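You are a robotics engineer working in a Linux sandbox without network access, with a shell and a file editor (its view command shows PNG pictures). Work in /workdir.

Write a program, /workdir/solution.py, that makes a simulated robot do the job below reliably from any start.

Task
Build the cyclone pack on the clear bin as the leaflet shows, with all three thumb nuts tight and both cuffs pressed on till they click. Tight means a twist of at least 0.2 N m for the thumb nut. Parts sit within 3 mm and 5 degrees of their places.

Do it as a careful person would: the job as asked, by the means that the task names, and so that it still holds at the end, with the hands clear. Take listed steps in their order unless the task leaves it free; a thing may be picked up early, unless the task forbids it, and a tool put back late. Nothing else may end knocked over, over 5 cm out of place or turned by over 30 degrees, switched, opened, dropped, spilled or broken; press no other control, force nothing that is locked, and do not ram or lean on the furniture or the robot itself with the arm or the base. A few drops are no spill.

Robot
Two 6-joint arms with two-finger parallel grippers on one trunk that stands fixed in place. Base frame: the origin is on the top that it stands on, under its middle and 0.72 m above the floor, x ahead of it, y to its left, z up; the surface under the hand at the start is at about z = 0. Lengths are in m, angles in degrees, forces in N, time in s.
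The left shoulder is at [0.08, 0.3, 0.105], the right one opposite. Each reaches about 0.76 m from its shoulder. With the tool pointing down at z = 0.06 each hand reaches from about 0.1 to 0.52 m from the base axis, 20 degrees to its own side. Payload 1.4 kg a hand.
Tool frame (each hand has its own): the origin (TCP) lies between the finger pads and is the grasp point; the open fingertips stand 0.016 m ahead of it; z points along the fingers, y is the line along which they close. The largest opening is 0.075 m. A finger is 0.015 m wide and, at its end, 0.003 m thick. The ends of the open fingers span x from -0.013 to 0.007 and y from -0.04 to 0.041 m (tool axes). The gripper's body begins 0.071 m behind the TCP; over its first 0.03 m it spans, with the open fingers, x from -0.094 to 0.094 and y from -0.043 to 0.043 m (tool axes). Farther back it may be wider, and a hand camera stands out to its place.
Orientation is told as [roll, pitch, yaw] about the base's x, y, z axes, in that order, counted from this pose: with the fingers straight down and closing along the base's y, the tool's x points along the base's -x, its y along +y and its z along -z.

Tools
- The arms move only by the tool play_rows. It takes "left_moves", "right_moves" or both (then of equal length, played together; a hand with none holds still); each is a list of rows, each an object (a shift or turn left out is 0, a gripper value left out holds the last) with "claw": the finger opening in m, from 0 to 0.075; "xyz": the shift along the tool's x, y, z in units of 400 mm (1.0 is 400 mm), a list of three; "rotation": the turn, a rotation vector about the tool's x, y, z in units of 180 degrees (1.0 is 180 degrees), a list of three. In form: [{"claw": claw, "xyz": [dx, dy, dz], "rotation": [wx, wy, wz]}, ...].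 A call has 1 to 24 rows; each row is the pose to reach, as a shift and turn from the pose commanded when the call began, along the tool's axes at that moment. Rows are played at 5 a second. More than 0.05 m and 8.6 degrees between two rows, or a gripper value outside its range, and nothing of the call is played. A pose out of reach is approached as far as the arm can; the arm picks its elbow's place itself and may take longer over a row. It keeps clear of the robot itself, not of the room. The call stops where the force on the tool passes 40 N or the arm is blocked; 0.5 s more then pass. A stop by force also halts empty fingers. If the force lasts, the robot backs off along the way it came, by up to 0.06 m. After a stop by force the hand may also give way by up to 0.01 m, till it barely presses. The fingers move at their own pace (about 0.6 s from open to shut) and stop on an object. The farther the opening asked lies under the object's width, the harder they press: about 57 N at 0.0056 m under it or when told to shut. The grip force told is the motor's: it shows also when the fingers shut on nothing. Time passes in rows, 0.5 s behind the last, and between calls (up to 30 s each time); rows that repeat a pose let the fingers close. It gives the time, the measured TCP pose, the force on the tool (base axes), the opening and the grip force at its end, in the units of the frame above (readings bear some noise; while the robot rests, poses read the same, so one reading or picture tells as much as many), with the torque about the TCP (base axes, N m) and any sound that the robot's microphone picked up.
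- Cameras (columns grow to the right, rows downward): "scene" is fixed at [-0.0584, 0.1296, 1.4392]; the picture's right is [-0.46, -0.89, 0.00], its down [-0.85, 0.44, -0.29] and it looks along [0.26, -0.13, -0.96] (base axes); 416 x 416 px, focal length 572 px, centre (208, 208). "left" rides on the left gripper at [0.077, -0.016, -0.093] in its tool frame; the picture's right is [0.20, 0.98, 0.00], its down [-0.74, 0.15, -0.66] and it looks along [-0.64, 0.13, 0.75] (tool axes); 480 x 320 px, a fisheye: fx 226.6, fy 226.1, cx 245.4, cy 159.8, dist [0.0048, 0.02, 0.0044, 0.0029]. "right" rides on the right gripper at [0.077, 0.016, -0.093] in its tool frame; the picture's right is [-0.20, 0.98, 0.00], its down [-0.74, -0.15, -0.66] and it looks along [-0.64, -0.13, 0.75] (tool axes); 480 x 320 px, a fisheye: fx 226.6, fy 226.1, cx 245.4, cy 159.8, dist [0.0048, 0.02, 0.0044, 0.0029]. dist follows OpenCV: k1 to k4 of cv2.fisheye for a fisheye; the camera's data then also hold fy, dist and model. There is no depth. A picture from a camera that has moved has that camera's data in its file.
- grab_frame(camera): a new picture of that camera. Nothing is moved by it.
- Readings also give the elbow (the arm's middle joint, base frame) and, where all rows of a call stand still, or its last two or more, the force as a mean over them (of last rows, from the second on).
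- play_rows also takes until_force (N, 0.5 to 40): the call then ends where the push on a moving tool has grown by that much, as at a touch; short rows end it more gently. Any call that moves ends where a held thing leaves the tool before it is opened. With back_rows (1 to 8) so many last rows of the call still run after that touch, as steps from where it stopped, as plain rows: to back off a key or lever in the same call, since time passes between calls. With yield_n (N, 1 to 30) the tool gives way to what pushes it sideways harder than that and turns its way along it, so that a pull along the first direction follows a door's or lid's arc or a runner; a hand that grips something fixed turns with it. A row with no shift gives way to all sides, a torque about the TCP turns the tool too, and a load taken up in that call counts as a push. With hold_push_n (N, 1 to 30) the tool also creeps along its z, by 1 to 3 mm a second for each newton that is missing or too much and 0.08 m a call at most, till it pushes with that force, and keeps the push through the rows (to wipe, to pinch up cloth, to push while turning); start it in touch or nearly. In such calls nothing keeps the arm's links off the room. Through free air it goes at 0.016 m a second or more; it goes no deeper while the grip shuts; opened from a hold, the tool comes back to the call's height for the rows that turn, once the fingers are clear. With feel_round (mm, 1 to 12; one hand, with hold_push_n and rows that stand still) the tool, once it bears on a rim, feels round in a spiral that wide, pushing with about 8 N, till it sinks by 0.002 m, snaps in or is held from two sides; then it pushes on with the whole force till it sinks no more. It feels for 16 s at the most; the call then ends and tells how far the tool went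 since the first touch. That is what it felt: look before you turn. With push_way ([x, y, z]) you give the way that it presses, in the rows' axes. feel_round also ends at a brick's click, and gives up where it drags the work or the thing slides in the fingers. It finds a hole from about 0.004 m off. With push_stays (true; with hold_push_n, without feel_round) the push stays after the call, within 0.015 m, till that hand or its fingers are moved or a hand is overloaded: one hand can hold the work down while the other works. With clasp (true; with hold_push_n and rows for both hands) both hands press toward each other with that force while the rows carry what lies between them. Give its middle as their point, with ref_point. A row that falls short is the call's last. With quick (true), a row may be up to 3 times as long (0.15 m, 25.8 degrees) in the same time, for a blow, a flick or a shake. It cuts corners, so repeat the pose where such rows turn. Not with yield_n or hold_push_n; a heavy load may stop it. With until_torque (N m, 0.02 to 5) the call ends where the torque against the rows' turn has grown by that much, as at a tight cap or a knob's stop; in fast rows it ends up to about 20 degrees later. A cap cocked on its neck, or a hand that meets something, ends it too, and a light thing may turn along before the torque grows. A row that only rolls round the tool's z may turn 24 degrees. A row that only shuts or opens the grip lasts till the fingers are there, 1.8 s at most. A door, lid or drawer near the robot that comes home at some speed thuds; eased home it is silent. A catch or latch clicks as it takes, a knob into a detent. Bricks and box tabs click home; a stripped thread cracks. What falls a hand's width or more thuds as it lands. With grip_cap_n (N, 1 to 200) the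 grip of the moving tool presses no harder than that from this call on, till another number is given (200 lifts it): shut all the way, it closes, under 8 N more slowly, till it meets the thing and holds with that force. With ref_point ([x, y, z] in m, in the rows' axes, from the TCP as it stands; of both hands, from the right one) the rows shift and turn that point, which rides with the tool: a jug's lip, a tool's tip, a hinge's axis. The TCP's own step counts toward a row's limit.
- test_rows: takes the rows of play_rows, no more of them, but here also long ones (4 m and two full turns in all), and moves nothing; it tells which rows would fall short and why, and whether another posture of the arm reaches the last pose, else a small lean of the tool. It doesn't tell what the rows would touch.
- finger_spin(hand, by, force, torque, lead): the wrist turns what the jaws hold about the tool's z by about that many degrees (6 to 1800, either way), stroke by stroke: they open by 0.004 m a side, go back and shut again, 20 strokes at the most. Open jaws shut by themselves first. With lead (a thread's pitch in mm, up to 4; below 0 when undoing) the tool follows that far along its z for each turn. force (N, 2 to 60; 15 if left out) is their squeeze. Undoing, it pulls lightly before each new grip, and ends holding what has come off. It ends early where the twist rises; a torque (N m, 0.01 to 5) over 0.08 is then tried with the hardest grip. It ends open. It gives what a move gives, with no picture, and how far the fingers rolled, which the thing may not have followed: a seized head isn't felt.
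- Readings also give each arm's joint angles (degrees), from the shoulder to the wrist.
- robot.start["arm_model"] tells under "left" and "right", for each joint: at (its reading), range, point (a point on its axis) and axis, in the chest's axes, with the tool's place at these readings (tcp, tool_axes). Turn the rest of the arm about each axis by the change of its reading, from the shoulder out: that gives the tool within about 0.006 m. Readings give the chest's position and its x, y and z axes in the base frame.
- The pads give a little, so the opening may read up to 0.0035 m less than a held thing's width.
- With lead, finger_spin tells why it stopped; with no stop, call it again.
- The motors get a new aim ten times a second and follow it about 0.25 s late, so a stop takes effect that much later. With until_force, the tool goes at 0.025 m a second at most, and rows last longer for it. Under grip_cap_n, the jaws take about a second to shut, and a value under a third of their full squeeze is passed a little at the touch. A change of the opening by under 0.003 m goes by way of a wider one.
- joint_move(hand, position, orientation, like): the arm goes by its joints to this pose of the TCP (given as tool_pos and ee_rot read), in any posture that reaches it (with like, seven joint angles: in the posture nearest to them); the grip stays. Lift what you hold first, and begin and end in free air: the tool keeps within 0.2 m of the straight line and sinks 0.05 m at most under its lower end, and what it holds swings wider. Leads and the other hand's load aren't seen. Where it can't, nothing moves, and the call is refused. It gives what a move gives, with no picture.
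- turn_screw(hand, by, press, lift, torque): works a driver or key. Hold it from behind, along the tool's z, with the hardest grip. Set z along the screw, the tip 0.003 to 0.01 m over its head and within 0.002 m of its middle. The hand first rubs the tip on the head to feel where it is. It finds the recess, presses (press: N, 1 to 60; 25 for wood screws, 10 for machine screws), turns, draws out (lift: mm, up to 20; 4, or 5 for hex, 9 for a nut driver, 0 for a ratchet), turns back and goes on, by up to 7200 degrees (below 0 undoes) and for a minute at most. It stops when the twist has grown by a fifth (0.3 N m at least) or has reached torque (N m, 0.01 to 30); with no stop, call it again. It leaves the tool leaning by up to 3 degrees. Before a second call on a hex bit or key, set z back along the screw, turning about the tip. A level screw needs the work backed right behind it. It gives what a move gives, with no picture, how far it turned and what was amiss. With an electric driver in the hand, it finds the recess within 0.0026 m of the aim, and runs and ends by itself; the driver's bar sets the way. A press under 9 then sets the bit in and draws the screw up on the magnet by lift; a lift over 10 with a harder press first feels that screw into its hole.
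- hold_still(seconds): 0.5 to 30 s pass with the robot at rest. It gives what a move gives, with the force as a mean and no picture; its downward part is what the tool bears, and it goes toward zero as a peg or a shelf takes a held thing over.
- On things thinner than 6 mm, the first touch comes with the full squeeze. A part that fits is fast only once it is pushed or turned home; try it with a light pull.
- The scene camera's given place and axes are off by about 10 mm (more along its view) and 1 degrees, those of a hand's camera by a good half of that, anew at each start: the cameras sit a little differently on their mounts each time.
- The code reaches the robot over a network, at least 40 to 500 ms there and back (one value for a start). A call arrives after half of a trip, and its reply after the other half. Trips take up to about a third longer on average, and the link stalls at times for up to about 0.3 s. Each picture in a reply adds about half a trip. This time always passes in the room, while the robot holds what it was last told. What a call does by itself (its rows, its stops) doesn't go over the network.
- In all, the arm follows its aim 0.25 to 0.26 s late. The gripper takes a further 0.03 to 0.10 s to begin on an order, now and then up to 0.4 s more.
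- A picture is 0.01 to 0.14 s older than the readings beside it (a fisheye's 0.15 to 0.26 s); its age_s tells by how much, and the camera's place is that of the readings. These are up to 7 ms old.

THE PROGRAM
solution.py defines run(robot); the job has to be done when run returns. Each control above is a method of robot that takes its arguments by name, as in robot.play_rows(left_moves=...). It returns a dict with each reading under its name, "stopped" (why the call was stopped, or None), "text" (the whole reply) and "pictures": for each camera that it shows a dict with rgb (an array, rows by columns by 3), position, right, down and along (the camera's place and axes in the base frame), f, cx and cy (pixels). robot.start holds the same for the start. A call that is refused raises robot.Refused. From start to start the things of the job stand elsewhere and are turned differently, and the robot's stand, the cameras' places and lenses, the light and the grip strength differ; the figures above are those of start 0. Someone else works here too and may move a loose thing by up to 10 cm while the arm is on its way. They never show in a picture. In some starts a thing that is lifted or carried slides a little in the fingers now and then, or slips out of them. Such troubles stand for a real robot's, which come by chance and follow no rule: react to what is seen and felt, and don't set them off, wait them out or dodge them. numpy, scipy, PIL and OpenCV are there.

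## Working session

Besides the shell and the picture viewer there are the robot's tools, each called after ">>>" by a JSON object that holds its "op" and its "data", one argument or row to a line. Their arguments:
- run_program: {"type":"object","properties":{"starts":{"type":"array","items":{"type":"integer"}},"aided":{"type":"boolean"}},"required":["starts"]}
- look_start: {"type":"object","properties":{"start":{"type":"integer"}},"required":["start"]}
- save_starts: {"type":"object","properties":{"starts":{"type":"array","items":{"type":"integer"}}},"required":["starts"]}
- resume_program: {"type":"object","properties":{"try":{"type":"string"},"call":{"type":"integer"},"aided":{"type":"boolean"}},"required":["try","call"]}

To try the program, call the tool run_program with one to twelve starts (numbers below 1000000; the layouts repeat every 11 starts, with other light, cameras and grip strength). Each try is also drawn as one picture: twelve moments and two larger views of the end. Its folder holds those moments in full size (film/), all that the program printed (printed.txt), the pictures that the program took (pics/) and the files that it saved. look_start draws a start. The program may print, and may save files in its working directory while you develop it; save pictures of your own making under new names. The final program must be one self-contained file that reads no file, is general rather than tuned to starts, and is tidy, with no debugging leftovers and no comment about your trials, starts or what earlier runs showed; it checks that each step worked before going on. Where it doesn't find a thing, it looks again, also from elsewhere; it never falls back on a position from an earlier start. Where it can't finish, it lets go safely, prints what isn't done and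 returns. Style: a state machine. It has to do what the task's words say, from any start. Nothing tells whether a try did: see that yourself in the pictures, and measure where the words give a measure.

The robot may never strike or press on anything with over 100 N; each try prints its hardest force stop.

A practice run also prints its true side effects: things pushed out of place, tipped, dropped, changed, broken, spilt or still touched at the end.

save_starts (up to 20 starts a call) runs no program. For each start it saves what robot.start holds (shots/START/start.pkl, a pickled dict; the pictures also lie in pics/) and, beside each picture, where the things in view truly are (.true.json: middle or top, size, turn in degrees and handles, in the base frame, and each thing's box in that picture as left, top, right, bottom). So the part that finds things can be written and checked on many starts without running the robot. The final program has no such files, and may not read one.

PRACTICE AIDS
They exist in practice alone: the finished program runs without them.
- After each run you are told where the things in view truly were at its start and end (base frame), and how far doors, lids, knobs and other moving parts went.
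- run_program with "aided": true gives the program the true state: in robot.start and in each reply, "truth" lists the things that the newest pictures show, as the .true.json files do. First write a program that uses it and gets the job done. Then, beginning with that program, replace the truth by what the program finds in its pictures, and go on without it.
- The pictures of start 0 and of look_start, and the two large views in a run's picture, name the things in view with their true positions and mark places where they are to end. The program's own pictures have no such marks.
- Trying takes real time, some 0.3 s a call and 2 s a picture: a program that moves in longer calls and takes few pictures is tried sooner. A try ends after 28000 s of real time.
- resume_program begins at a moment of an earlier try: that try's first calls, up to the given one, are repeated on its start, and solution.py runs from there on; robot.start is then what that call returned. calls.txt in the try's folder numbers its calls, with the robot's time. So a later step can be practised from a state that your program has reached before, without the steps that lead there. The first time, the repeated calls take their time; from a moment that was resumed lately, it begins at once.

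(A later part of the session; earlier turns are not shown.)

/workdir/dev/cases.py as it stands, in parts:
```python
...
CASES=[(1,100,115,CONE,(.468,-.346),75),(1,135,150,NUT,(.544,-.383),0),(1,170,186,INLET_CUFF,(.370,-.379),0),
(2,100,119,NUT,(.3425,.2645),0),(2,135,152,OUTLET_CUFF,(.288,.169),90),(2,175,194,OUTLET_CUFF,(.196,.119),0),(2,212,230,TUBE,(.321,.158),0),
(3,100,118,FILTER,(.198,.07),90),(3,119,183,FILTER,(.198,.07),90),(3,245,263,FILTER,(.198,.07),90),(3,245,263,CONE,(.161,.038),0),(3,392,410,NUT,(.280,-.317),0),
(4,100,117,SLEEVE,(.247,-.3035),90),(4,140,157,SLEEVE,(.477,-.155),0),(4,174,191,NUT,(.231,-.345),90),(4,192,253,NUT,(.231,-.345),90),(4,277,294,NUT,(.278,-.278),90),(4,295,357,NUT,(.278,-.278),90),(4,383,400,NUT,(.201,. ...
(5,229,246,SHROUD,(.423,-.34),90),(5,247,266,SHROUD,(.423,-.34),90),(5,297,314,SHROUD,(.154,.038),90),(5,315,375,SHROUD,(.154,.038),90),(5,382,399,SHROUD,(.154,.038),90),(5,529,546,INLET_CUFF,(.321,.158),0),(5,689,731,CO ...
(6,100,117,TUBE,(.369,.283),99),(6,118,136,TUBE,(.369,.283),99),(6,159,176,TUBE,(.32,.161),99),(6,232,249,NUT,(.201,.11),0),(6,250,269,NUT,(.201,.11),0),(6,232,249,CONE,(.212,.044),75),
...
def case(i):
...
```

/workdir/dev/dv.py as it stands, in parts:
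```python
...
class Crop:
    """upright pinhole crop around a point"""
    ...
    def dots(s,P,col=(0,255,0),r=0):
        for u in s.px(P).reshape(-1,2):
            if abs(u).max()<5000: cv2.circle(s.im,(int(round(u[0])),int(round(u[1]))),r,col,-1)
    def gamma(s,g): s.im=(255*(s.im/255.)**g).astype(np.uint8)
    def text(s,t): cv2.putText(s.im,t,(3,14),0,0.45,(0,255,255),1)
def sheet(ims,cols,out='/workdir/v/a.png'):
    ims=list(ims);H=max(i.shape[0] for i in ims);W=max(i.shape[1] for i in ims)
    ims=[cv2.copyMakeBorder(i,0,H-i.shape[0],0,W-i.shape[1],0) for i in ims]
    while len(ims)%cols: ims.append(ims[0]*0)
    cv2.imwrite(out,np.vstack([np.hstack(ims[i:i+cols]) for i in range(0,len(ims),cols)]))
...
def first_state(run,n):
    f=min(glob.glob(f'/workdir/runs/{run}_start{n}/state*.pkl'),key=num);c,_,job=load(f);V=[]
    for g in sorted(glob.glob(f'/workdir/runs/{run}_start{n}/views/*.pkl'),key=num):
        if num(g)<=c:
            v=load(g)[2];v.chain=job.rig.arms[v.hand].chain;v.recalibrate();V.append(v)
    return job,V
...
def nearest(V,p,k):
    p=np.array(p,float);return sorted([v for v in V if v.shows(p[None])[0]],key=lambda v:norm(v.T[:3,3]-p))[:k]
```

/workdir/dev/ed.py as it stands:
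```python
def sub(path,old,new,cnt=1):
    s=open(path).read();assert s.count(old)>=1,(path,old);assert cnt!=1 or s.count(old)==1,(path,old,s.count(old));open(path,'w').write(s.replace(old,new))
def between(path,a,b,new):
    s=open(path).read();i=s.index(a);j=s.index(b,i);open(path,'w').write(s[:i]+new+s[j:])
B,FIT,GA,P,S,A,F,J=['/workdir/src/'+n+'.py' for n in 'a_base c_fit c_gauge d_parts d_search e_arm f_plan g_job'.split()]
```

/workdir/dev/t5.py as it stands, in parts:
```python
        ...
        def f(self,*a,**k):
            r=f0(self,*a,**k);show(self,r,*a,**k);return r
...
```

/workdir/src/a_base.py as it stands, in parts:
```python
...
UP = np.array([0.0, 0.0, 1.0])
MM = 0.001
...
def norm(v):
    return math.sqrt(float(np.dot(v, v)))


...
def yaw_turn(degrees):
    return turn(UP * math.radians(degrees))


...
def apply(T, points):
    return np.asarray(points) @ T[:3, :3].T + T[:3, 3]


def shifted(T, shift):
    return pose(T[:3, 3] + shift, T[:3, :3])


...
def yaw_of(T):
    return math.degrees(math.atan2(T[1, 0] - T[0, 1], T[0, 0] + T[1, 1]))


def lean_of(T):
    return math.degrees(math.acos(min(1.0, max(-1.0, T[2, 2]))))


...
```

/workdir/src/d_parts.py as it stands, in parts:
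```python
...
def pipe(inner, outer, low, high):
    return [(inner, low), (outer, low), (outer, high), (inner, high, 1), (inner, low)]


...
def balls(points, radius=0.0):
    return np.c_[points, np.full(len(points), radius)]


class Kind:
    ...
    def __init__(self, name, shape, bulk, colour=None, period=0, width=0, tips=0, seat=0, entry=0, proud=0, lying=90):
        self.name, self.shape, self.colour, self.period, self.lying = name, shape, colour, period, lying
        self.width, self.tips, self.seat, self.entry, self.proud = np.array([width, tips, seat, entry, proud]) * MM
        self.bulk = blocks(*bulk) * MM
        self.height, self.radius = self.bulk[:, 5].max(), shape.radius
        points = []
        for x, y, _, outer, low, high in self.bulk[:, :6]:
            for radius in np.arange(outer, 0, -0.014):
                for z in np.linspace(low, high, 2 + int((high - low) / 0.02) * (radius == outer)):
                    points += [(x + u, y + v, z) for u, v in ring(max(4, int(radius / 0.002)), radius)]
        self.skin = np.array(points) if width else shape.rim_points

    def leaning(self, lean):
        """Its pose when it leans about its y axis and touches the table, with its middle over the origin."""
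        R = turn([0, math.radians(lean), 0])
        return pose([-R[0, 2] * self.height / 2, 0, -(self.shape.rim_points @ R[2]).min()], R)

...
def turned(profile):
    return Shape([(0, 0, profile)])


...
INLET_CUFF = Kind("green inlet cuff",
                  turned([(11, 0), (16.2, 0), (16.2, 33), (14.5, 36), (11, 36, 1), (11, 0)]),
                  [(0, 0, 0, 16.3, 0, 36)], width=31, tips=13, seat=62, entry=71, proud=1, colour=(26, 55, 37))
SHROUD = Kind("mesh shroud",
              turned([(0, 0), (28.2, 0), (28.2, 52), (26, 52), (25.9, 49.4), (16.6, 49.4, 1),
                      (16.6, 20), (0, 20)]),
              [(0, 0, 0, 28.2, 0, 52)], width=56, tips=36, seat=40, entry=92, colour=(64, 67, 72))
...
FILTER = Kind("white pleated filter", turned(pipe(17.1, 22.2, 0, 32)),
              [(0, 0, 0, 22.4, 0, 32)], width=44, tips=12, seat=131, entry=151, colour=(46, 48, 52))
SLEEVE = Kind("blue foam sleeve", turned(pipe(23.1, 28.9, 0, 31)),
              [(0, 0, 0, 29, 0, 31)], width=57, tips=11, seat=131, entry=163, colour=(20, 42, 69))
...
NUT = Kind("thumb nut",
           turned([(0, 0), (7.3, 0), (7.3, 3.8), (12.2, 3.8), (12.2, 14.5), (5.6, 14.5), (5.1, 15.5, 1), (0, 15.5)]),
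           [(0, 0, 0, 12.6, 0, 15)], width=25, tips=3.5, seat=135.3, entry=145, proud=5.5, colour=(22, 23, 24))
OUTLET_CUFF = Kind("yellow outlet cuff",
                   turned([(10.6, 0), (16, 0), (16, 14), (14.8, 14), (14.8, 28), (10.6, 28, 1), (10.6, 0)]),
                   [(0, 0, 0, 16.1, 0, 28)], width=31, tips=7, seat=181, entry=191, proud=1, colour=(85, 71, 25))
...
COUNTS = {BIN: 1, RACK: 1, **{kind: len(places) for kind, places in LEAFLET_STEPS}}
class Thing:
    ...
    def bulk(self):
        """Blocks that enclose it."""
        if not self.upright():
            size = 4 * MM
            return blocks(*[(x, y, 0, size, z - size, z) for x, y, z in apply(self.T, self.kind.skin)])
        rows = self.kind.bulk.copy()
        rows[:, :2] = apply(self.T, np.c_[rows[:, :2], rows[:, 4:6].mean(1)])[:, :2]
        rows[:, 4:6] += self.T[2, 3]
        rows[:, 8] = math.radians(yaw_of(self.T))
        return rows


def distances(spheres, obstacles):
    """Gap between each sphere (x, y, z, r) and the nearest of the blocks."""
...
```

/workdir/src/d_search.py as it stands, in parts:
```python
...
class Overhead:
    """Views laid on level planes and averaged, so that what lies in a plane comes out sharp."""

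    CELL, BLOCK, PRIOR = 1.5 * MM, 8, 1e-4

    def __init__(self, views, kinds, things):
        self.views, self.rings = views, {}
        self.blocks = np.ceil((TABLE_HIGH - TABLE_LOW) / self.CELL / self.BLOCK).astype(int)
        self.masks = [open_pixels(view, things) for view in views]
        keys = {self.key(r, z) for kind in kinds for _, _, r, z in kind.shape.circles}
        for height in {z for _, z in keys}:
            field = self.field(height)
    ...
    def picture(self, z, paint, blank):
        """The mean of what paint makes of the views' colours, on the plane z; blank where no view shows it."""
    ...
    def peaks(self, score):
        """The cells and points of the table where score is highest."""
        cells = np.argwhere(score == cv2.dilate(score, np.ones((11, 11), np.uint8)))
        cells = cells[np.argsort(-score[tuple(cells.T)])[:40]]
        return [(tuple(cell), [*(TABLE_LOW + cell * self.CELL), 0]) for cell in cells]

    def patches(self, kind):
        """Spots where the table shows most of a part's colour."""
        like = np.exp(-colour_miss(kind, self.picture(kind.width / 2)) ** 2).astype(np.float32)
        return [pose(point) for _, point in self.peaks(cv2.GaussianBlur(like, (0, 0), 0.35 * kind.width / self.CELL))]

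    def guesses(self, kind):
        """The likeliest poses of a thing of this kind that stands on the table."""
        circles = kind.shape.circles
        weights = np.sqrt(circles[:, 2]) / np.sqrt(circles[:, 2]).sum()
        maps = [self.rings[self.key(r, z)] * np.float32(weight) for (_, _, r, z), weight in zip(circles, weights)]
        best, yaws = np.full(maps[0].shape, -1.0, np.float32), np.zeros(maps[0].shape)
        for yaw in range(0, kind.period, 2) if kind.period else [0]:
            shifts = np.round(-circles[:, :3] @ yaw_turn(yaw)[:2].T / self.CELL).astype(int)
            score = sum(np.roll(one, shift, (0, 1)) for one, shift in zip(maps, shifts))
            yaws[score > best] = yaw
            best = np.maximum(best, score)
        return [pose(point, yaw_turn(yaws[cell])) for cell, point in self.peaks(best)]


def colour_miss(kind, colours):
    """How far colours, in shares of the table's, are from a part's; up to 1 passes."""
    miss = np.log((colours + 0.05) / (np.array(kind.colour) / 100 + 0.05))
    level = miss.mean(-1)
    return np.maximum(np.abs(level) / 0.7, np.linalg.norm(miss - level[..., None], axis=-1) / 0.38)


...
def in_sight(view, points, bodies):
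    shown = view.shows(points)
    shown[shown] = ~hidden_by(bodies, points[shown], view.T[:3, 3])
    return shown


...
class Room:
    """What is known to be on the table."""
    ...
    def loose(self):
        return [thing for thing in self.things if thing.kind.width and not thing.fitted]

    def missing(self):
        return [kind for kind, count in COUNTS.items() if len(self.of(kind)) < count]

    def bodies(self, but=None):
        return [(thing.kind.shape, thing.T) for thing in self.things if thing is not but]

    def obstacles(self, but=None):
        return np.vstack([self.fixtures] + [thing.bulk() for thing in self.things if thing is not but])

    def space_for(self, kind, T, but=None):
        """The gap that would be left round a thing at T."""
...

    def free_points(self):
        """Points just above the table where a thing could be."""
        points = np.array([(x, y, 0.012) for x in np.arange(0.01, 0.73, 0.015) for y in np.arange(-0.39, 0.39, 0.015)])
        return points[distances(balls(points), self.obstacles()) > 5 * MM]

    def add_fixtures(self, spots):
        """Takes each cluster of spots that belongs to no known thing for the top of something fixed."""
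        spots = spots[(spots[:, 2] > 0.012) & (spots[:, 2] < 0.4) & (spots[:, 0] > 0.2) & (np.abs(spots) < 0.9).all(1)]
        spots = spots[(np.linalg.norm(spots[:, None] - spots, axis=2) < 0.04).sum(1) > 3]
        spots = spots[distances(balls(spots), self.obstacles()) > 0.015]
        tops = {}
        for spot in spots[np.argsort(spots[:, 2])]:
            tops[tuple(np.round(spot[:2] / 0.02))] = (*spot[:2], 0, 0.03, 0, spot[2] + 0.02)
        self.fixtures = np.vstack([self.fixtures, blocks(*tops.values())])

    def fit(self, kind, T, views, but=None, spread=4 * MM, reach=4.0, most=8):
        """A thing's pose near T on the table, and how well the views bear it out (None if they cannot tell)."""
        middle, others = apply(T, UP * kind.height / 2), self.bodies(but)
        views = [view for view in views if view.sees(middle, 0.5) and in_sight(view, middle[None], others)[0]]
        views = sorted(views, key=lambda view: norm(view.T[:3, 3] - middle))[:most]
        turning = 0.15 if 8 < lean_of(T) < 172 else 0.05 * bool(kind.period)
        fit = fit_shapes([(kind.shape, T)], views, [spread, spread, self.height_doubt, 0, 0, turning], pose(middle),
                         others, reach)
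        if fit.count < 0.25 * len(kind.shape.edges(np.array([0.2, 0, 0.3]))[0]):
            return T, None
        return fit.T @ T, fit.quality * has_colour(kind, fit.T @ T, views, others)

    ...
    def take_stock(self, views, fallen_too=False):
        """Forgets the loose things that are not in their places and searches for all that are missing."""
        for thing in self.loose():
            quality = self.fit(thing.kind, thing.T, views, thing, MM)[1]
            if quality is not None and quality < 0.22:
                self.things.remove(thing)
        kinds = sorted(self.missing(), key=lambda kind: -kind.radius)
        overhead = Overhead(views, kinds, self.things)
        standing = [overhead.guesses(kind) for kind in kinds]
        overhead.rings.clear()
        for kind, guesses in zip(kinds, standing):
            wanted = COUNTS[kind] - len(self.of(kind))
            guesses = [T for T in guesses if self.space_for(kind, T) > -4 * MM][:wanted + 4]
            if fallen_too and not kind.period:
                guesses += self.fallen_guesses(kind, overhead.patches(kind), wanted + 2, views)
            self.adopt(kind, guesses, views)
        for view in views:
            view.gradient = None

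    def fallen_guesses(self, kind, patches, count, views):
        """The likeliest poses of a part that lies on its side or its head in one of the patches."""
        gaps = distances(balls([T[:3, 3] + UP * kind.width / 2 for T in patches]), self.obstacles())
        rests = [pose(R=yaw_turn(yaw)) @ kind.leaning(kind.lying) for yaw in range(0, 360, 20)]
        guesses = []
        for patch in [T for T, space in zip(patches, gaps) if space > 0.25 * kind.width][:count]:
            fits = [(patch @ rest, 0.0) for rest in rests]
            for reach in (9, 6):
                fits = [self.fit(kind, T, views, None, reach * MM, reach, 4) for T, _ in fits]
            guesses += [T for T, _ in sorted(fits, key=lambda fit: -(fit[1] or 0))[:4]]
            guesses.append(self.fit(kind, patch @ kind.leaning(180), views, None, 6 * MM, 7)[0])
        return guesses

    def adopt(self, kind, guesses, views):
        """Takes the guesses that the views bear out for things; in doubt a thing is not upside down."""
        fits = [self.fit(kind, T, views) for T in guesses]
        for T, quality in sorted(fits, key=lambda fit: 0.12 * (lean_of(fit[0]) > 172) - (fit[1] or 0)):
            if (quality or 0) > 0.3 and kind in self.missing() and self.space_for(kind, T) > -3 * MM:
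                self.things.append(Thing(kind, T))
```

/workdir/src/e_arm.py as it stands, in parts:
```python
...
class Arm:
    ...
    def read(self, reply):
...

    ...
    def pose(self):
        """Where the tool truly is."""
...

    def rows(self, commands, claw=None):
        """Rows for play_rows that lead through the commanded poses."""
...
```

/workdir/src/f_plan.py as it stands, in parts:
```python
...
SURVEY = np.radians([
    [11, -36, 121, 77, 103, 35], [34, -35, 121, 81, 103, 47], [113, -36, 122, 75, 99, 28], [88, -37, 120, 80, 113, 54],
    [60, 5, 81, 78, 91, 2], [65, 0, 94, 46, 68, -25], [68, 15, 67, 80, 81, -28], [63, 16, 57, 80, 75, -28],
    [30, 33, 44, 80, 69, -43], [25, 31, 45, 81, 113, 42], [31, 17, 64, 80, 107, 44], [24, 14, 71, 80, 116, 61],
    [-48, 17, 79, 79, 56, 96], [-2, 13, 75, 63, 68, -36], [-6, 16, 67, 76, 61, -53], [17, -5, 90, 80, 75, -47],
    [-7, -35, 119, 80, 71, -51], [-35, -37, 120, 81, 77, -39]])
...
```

```bash
cd /workdir; cat > /tmp/e2.py <<'EOF'
exec(open('/workdir/dev/ed.py').read())
sub(S,'1.5 * MM, 8, 1e-4','1.5 * MM, 8, 0.04')
between(S,'    def patches(self, kind):','    def guesses(self','''    def patches(self, kind):
        """Spots where the table shows most of a part's colour, shadows left aside."""
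        def likeness(colours):
            light = np.log(colours.mean(2) + 0.15)
            busy = cv2.GaussianBlur(np.hypot(cv2.Scharr(light, -1, 1, 0), cv2.Scharr(light, -1, 0, 1)), (0, 0), 2) ** 2
            return np.exp(-colour_miss(kind, colours) ** 2) * busy / (busy + 0.4)

        like = self.picture(kind.width / 2, likeness, [0])[..., 0]
        return [pose(point) for _, point in self.peaks(cv2.GaussianBlur(like, (0, 0), 0.35 * kind.width / self.CELL))]

''')
sub(P,'return [(inner, low), (outer, low), (outer, high), (inner, high, 1), (inner, low)]','return [(inner, low, 1), (outer, low), (outer, high), (inner, high, 1), (inner, low)]')
sub(P,'turned([(11, 0), (16.2, 0)','turned([(11, 0, 1), (16.2, 0)')
sub(P,'turned([(10.6, 0), (16, 0)','turned([(10.6, 0, 1), (16, 0)')
sub(P,'''turned([(0, 0), (7.3, 0), (7.3, 3.8), (12.2, 3.8), (12.2, 14.5), (5.6, 14.5), (5.1, 15.5, 1), (0, 15.5)]),''','''turned([(0, 0), (7.3, 0, 1), (7.3, 3.8), (12.2, 3.8), (12.2, 14.5), (5.6, 14.5), (5.1, 15.5, 1),
                   (0, 15.5)]),''')
sub(P,'''        for x, y, _, outer, low, high in self.bulk[:, :6]:
''','''        for x, y, _, outer, low, high in self.bulk[:, :6]:
            points.append((x, y, (low + high) / 2))
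''')
sub(P,'''        rows[:, 4:6] += self.T[2, 3]
''','''        rows[:, 4:6] += self.T[2, 3]
        rows[rows[:, 4] < 3 * MM, 4] = -0.02
''')
between(S,'    def free_points(self','    def add_fixtures','''    def could_hold(self, kind, T, slack):
        """Whether a thing at T would be on the table and overlap no other by more than slack."""
        middle = apply(T, UP * kind.height / 2)
        apart = all(norm(thing.middle() - middle) > 0.4 * (thing.kind.width + kind.width) for thing in self.loose())
        return apart and 0.01 < middle[0] < 0.74 and self.space_for(kind, T) > -slack

    def free_points(self):
        """Points just above the table where a thing could be."""
        points = np.array([(x, y, 0.012) for x in np.arange(0.01, 0.73, 0.015) for y in np.arange(-0.39, 0.39, 0.015)])
        return points[distances(balls(points), self.obstacles()) > 5 * MM]

''')
sub(S,'if self.space_for(kind, T) > -4 * MM][:wanted + 4]','if self.could_hold(kind, T, 4 * MM)][:wanted + 4]')
sub(S,'self.space_for(kind, T) > -3 * MM:','self.could_hold(kind, T, 3 * MM):')
sub(S,'overhead.patches(kind), wanted + 2, views','overhead.patches(kind), wanted + 3, views')
EOF
python3 /tmp/e2.py
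cat > dev/r10.py <<'EOF'
exec(open('/workdir/dev/dv.py').read());exec(open('/workdir/dev/cases.py').read())
log=[]
def adopt(self,kind,guesses,views):
    fits=[self.fit(kind,T,views) for T in guesses]
    log.append((kind,[(T,q or 0) for T,q in fits if self.could_hold(kind,T,3*MM)]))
Room.adopt=adopt
allf={}
for i in range(int(sys.argv[1]),len(CASES),2):
    job,R,V,kind,xy,lean=case(i);log.clear();t=time.process_time()
    for th in R.things: th.kind=next(k for k in COUNTS if k.name==th.kind.name)
    R.take_stock(V,True);t=time.process_time()-t
    fits=[f for k,f in log if k is kind][0];rows=[]
    for T,q in sorted(fits,key=lambda f:-f[1]):
        l=lean_of(T);dz=(T[2,3]-kind.leaning(l)[2,3])*1e3;d=norm(apply(T,UP*kind.height/2)[:2]-xy)*1e3
        key=(round(l),d<25,round(yaw_of(T)/90) if 8<l<172 and d<25 else 0)
        if key not in[r[0] for r in rows]: rows.append((key,f'{"*" if d<25 else " "}{l:.0f} q{q:.2f} z{dz:+.1f}'))
    print(f'{i:2d}',kind.name[-6:],f'{lean:3d}',f'{t:.0f}s',' |'.join(r[1] for r in rows[:4]),flush=True)
EOF
(python3 dev/r10.py 0 > /tmp/a0 2>&1 & python3 dev/r10.py 1 > /tmp/a1 2>&1; wait); sort -n /tmp/a0 /tmp/a1
```

```text
Still running in the background as job /tmp/bash_jobs.1000/40e0c49ad8fc (pid 3315).
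```

```bash
sort -n /tmp/a0 /tmp/a1; ps aux | grep r10 | head; free -m
```

```text
 0 e cone  75 19s *75 q0.37 z+0.2 |*180 q0.16 z-0.7 |*75 q0.13 z+0.0 |*75 q0.13 z-0.2
 1 mb nut   0 32s  90 q0.40 z+0.0 |*180 q0.40 z-0.0 |*0 q0.34 z-1.1 |*90 q0.19 z-0.4
 2 t cuff   0 50s *180 q0.34 z-0.1 |*0 q0.32 z+0.3 |*90 q0.22 z-0.1 |*90 q0.20 z-0.1
 3 mb nut   0 16s *0 q0.60 z+0.2 |*180 q0.45 z+1.0 |*90 q0.41 z-0.0 | 0 q0.00 z-0.0
 4 t cuff  90 20s *90 q0.34 z-0.8 |*90 q0.30 z-0.6 |*0 q0.21 z-0.0 |*180 q0.21 z+0.0
 5 t cuff   0 20s *0 q0.41 z-0.5 |*180 q0.28 z-1.9 |*90 q0.23 z-0.7 |*90 q0.22 z-0.9
 6 t tube   0 19s *0 q0.51 z-0.5 |*180 q0.30 z-0.6 |*99 q0.11 z+0.1 |*99 q0.10 z+0.3
 7 filter  90 16s *90 q0.43 z-0.5 |*90 q0.43 z-0.5 |*180 q0.22 z-0.0 |*0 q0.16 z-0.3
 8 filter  90 23s *90 q0.40 z-0.2 |*90 q0.40 z-0.2 |*180 q0.19 z+0.2 |*0 q0.17 z+0.1
 9 filter  90 40s *90 q0.28 z+0.3 |*90 q0.28 z+0.3 |*180 q0.22 z-0.4 |*0 q0.18 z-0.1
10 e cone   0 40s *0 q0.44 z-0.4 |*180 q0.15 z+0.2 |*75 q0.12 z+0.1 |*75 q0.11 z-0.1
11 mb nut   0 34s *0 q0.61 z-0.6 |*180 q0.45 z+1.8 |*90 q0.25 z-0.3 |*90 q0.24 z+0.2
12 sleeve  90 13s *90 q0.48 z-2.0 |*90 q0.48 z-2.0 |*180 q0.12 z-0.2 |*0 q0.11 z-0.1
13 sleeve   0 17s *0 q0.54 z-0.5 |*180 q0.23 z-0.3 |*90 q0.15 z-0.3 |*90 q0.15 z-0.3
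14 mb nut  90 13s *90 q0.50 z-0.6 |*0 q0.26 z+0.6 |*180 q0.23 z+1.2 | 0 q0.00 z-0.0
15 mb nut  90 23s *90 q0.46 z+0.1 |*90 q0.44 z-0.1 |*0 q0.27 z+0.7 |*180 q0.22 z+1.5
16 mb nut  90 16s *90 q0.49 z-0.5 |*90 q0.43 z-0.2 |*0 q0.28 z+0.7 |*180 q0.20 z+1.1
17 mb nut  90 25s *90 q0.54 z+0.0 |*90 q0.46 z-0.1 |*180 q0.28 z+0.5 |*0 q0.26 z+0.3
18 mb nut 180 17s *180 q0.47 z-1.5 |*0 q0.36 z-2.7 |*90 q0.19 z-0.2 | 0 q0.00 z+0.1
19 t cuff   0 18s *0 q0.39 z-0.5 |*180 q0.28 z-1.4 |*90 q0.24 z-1.1 |*90 q0.23 z+0.1
20 shroud  90 17s *90 q0.39 z-0.3 |*90 q0.36 z-0.5 | 90 q0.19 z+0.1 | 0 q0.19 z+0.0
21 shroud  90 16s *90 q0.49 z-0.5 |*90 q0.48 z-0.5 |*180 q0.28 z-0.1 |*90 q0.26 z+0.8
22 shroud  90 30s *90 q0.44 z-1.3 |*90 q0.38 z-1.3 |*180 q0.22 z-0.4 |*0 q0.20 z-0.2
23 shroud  90 47s *90 q0.46 z-0.2 |*90 q0.42 z-0.3 |*0 q0.26 z-0.2 |*180 q0.23 z+0.0
24 shroud  90 38s *90 q0.38 z-0.9 |*90 q0.34 z-1.0 |*0 q0.21 z-0.1 |*180 q0.20 z-0.3
25 t cuff   0 55s *0 q0.46 z-0.7 |*180 q0.38 z-1.5 |*90 q0.18 z+0.2 |*90 q0.18 z-0.3
26 e cone   0 42s *0 q0.70 z-0.1 |*75 q0.39 z+0.3 | 75 q0.38 z+0.0 |*180 q0.23 z-0.1
27 t tube  99 22s *99 q0.17 z-1.0 |*99 q0.12 z-0.4 |*99 q0.12 z+0.3 | 0 q0.11 z-0.1
28 t tube  99 20s *99 q0.28 z+1.3 |*99 q0.13 z-0.0 |*0 q0.12 z-0.0 |*180 q0.07 z+0.0
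29 t tube  99 20s *99 q0.54 z-2.1 |*99 q0.17 z-0.6 |*99 q0.12 z-0.4 |*0 q0.08 z-0.0
30 mb nut   0 35s *180 q0.35 z-0.7 |*0 q0.28 z-1.1 |*90 q0.20 z-0.5 |*90 q0.17 z-0.4
31 mb nut   0 22s *180 q0.47 z+0.2 |*0 q0.42 z-0.4 |*90 q0.36 z-1.4 |*90 q0.35 z-1.0
32 e cone  75 37s *75 q0.46 z-1.9 |*180 q0.23 z+1.0 |*0 q0.10 z+0.2 | 0 q0.00 z-0.1
33 mb nut  90 18s *90 q0.48 z+0.1 |*0 q0.33 z+0.3 | 90 q0.29 z+0.1 |*180 q0.26 z+0.5
34 filter   0 22s *180 q0.48 z-0.5 |*0 q0.48 z-0.3 |*90 q0.19 z+0.2 |*90 q0.19 z+0.2
35 t cuff   0 18s *180 q0.34 z+0.9 |*0 q0.26 z-0.3 | 0 q0.00 z-0.1 |*90 q0.00 z-0.3
36 t cuff   0 30s *0 q0.35 z-0.2 |*180 q0.35 z-1.1 |*90 q0.25 z-0.3 | 0 q0.00 z-0.1
37 shroud  90 36s *90 q0.39 z-1.3 | 0 q0.21 z-0.0 |*90 q0.21 z-0.4 |*180 q0.20 z+0.2
38 shroud  90 25s *90 q0.37 z-1.4 |*90 q0.36 z-1.3 |*0 q0.19 z-0.1 |*180 q0.18 z+0.0
39 e cone  75 11s *75 q0.47 z-0.2 |*180 q0.20 z-0.2 |*0 q0.11 z-0.1 | 0 q0.00 z+0.1
41 sleeve   0 11s *0 q0.52 z-0.1 |*180 q0.52 z-0.1 | 0 q0.00 z+0.0 |*90 q0.00 z-0.4
agent     3441  0.0  0.0   4320  2652 ?        S    21:07   0:00 grep r10
               total        used        free      shared  buff/cache   available
Mem:            3987         442        3322          13         451        3544
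Swap:              0           0           0
```

```bash
cd /workdir; cat > /tmp/v1.py <<'EOF'
exec(open('/workdir/dev/dv.py').read());exec(open('/workdir/dev/cases.py').read())
ims=[]
for i in (1,2,3,18,31,36,5):
    job,R,V,kind,xy,lean=case(i);p=np.r_[xy,kind.height/2]
    W=nearest(V,p,5)
    for k in range(5):
        if k<len(W):
            C=Crop(W[k],p,0.03,170);C.gamma(0.6 if kind is NUT else 1);C.text(f'{i} el{C.el:.0f} d{C.D*1e3:.0f}');ims.append(C.im)
        else: ims.append(ims[-1]*0)
sheet(ims,5)
EOF
python3 /tmp/v1.py
```

```text
(no output)
```

View /workdir/v/a.png

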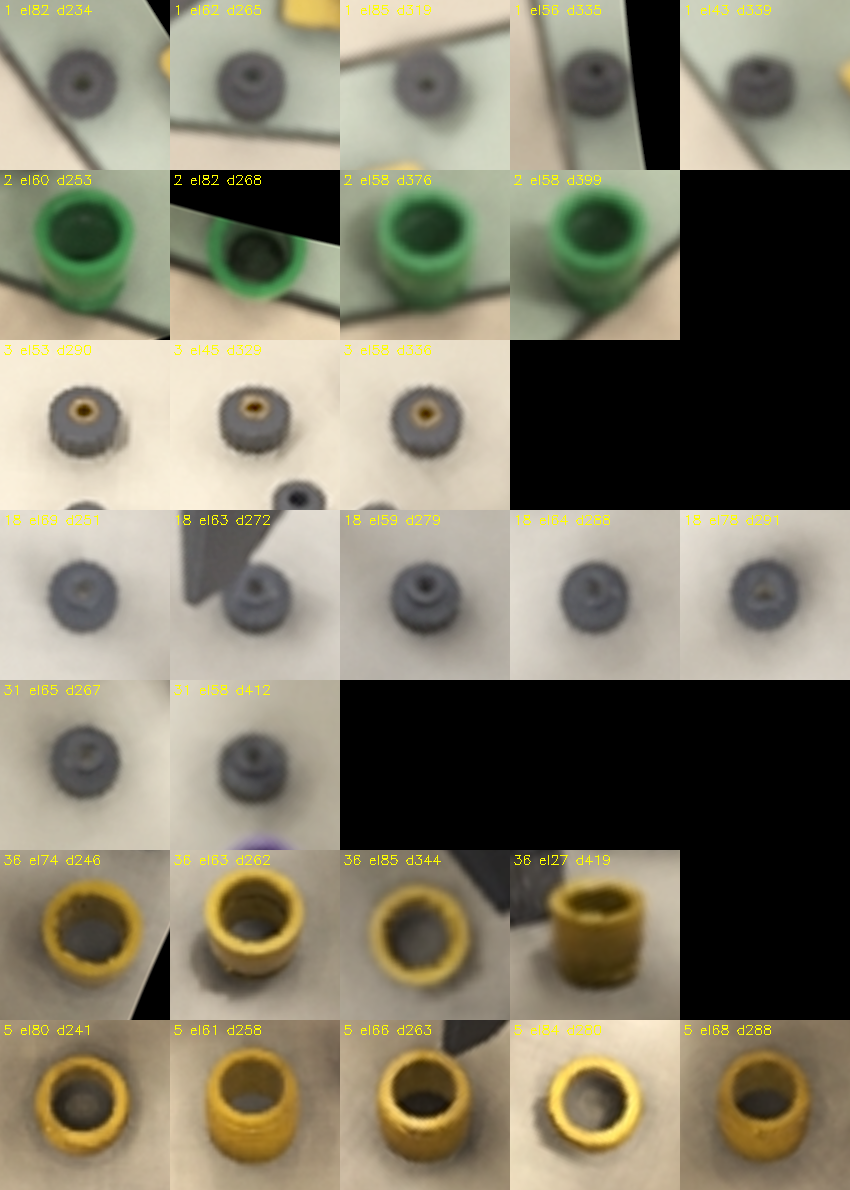

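```bash
cd /workdir; cat > /tmp/e3.py <<'EOF'
exec(open('/workdir/dev/ed.py').read())
between(S,'    def fallen_guesses(self','    def adopt(','''    def fallen_guesses(self, kind, patches, count, views):
        """The likeliest poses of a part that lies on its side or its head in one of the patches."""
        def refined(starts, *reaches):
            for reach in reaches:
                fits = [self.fit(kind, T, views, None, reach * MM, reach, 4) for T in starts]
                starts = [T for T, _ in sorted(fits, key=lambda fit: -(fit[1] or 0))]
            return starts

        gaps = distances(balls([T[:3, 3] + UP * kind.width / 2 for T in patches]), self.obstacles())
        rests = [pose(R=yaw_turn(yaw)) @ kind.leaning(kind.lying) for yaw in range(0, 360, 20)]
        guesses = []
        for patch in [T for T, space in zip(patches, gaps) if space > 0.25 * kind.width][:count]:
            best = refined([patch @ rest for rest in rests], 9, 6)[:4]
            slid = [shifted(T, T[:3, 2] * [1, 1, 0] * share * kind.height) for T in best for share in (-0.2, 0.2)]
            guesses += refined(best + slid, 6)[:4]
            if kind not in (SHROUD, FILTER, SLEEVE):
                guesses += refined([patch @ kind.leaning(180)], 7)
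        return guesses

''')
sub(S,'0.12 * (lean_of(fit[0]) > 172)','0.015 * (lean_of(fit[0]) > 172)')
EOF
python3 /tmp/e3.py
sed -i 's/for i in range(int(sys.argv\[1\]),len(CASES),2):/for i in map(int,sys.argv[1:]):/; s/z{dz:+.1f}'"'"'))/z{dz:+.1f} {T[:2,3].round(3)}'"'"'))/' dev/r10.py
(python3 dev/r10.py 1 27 33 > /tmp/a0 2>&1 & python3 dev/r10.py 26 28 9 > /tmp/a1 2>&1; wait); sort -n /tmp/a0 /tmp/a1
```

```text
 1 mb nut   0 42s  90 q0.45 z+0.0 [ 0.302 -0.182] |*180 q0.40 z-0.0 [ 0.545 -0.383] |*0 q0.34 z-1.1 [ 0.545 -0.382] |*90 q0.20 z-0.5 [ 0.548 -0.38 ]
 9 filter  90 47s *90 q0.44 z-1.1 [0.213 0.067] |*90 q0.44 z-1.1 [0.183 0.079] |*0 q0.18 z-0.1 [0.201 0.066] | 90 q0.16 z-0.4 [ 0.21  -0.196]
26 e cone   0 41s *0 q0.70 z-0.1 [ 0.482 -0.317] |*75 q0.39 z+0.4 [ 0.476 -0.318] | 75 q0.39 z+0.0 [ 0.724 -0.031] |*180 q0.24 z-0.1 [ 0.489 -0.323]
27 t tube  99 26s *99 q0.40 z-1.3 [0.342 0.31 ] |*99 q0.16 z-0.7 [0.396 0.255] | 0 q0.11 z-0.1 [0.353 0.307] |*180 q0.10 z+0.4 [0.357 0.296]
28 t tube  99 25s *99 q0.43 z+1.4 [0.341 0.309] |*0 q0.12 z-0.0 [0.376 0.265] |*180 q0.07 z+0.0 [0.359 0.295] | 0 q0.00 z-0.2 [0.275 0.05 ]
33 mb nut  90 22s *90 q0.48 z+0.1 [ 0.226 -0.112] |*0 q0.33 z+0.3 [ 0.224 -0.122] | 90 q0.28 z-0.1 [ 0.235 -0.203] |*180 q0.26 z+0.4 [ 0.226 -0.122]
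```

```bash
cd /workdir; cat > /tmp/v1.py <<'EOF'
exec(open('/workdir/dev/dv.py').read());exec(open('/workdir/dev/cases.py').read())
ims=[]
for i,xy in ((1,(.302,-.182)),(26,(.724,-.031)),(33,(.235,-.203))):
    job,R,V,kind,_,lean=case(i);p=np.r_[xy,0.012]
    print(i,[(t.kind.name,t.T[:2,3].round(3)) for t in R.things if norm(t.T[:2,3]-xy)<0.11],sum(in_sight(v,p[None],R.bodies())[0] for v in V))
    W=nearest(V,p,5)
    for k in range(5):
        if k<len(W):
            C=Crop(W[k],p,0.06,170);C.gamma(0.8);C.dots(p,r=1);C.text(f'{i} el{C.el:.0f} d{C.D*1e3:.0f}');ims.append(C.im)
        else: ims.append(ims[-1]*0)
sheet(ims,5)
EOF
python3 /tmp/v1.py
```

```text
1 [('wooden rack', array([ 0.264, -0.153])), ('grey vortex plate', array([ 0.357, -0.264])), ('green inlet cuff', array([ 0.204, -0.209]))] 0
26 [] 4
33 [('wooden rack', array([ 0.274, -0.156])), ('white pleated filter', array([ 0.189, -0.263])), ('purple cone', array([ 0.203, -0.18 ]))] 3
```

View /workdir/v/a.png

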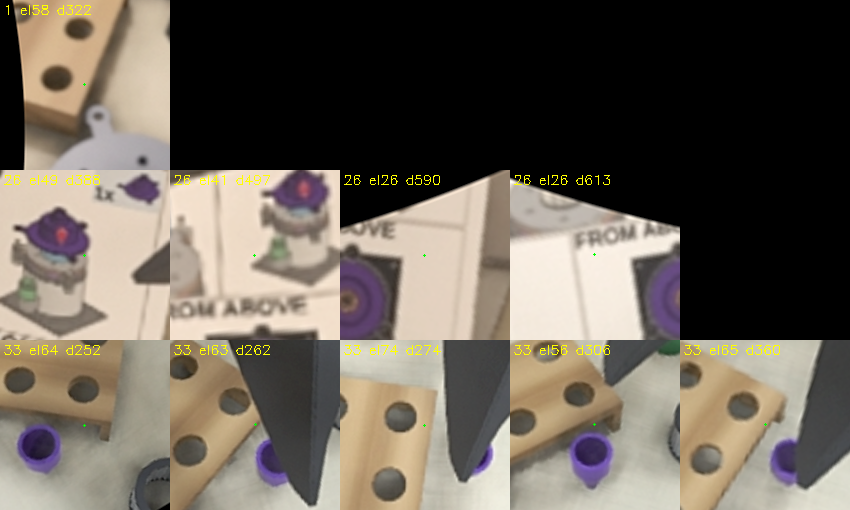

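```bash
cd /workdir; cat > /tmp/e4.py <<'EOF'
exec(open('/workdir/dev/ed.py').read())
sub(S,'spread=4 * MM, reach=4.0, most=8):','spread=4 * MM, reach=4.0, most=8, least=0.25):')
sub(S,'''        """A thing's pose near T on the table, and how well the views bear it out (None if they cannot tell)."""
''','''        """A thing's pose near T on the table, and how well the views bear it out.

        That is None if the views together show fewer edges than the share least of the thing's own.
        """
''')
sub(S,'fit.count < 0.25 * len(','fit.count < least * len(')
sub(S,'fits = [self.fit(kind, T, views) for T in guesses]','fits = [self.fit(kind, T, views, least=1.0) for T in guesses]')
sub(S,'0.01 < middle[0] < 0.74','0.01 < middle[0] < 0.69')
sub(S,'np.arange(0.01, 0.73, 0.015)','np.arange(0.01, 0.69, 0.015)')
EOF
python3 /tmp/e4.py
cat > dev/r11.py <<'EOF'
exec(open('/workdir/dev/dv.py').read())
for n in map(int,sys.argv[1:]):
    job,V=first_state('022',n);V=V[:2+2*len(SURVEY)];old=job.room.things
    R=Room();R.height_doubt=2*MM;t=time.process_time();R.take_stock(V);a=[k.name for k in R.missing()]
    if a: R.take_stock(V)
    bad=[(th.kind.name,th.T[:2,3].round(3)) for th in R.things if not any(o.kind.name==th.kind.name and norm(o.T[:2,3]-th.T[:2,3])<0.003 for o in old)]
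    print(n,len(V),f'{time.process_time()-t:.0f}s',a,[k.name for k in R.missing()],bad,len(old),flush=True)
EOF
(python3 dev/r11.py 0 1 2 3 4 5 > /tmp/a0 2>&1 & python3 dev/r11.py 6 7 8 9 10 > /tmp/a1 2>&1; wait); sort -n /tmp/a0 /tmp/a1
```

```text
          ~~~~~~~~~~~^^^^^^^^^
    job,V=first_state('022',n);V=V[:2+2*len(SURVEY)];old=job.room.things
  File "/workdir/dev/r11.py", line 3, in <module>
  File "<string>", line 55, in first_state
Traceback (most recent call last):
ValueError: min() iterable argument is empty
6 38 33s [] [] [] 21
7 38 31s [] [] [] 21
8 38 30s [] [] [] 21
9 38 27s [] [] [] 21
10 38 30s [] [] [] 21
```

```bash
cd /workdir; ls runs/ | grep 022; ls runs/022_start11 | head -3; (python3 dev/r11.py 1 2 3 > /tmp/a0 2>&1 & python3 dev/r11.py 5 4 11 > /tmp/a1 2>&1; wait); sort -n /tmp/a0 /tmp/a1; du -sh runs; df -h /workdir | tail -1
```

```text
022_start1
022_start10
022_start11
022_start2
022_start3
022_start4
022_start5
022_start6
022_start7
022_start8
022_start9
calls.txt
film
film.png
1 38 44s ['purple filter lid'] ['purple filter lid'] [] 21
2 38 33s [] [] [] 21
3 38 33s [] [] [] 21
4 38 32s [] [] [] 21
5 38 32s [] [] [('thumb nut', array([ 0.331, -0.116]))] 20
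11 38 33s [] [] [] 21
3.0G	runs
/dev/vda        252G  4.9G   77G   7% /
```

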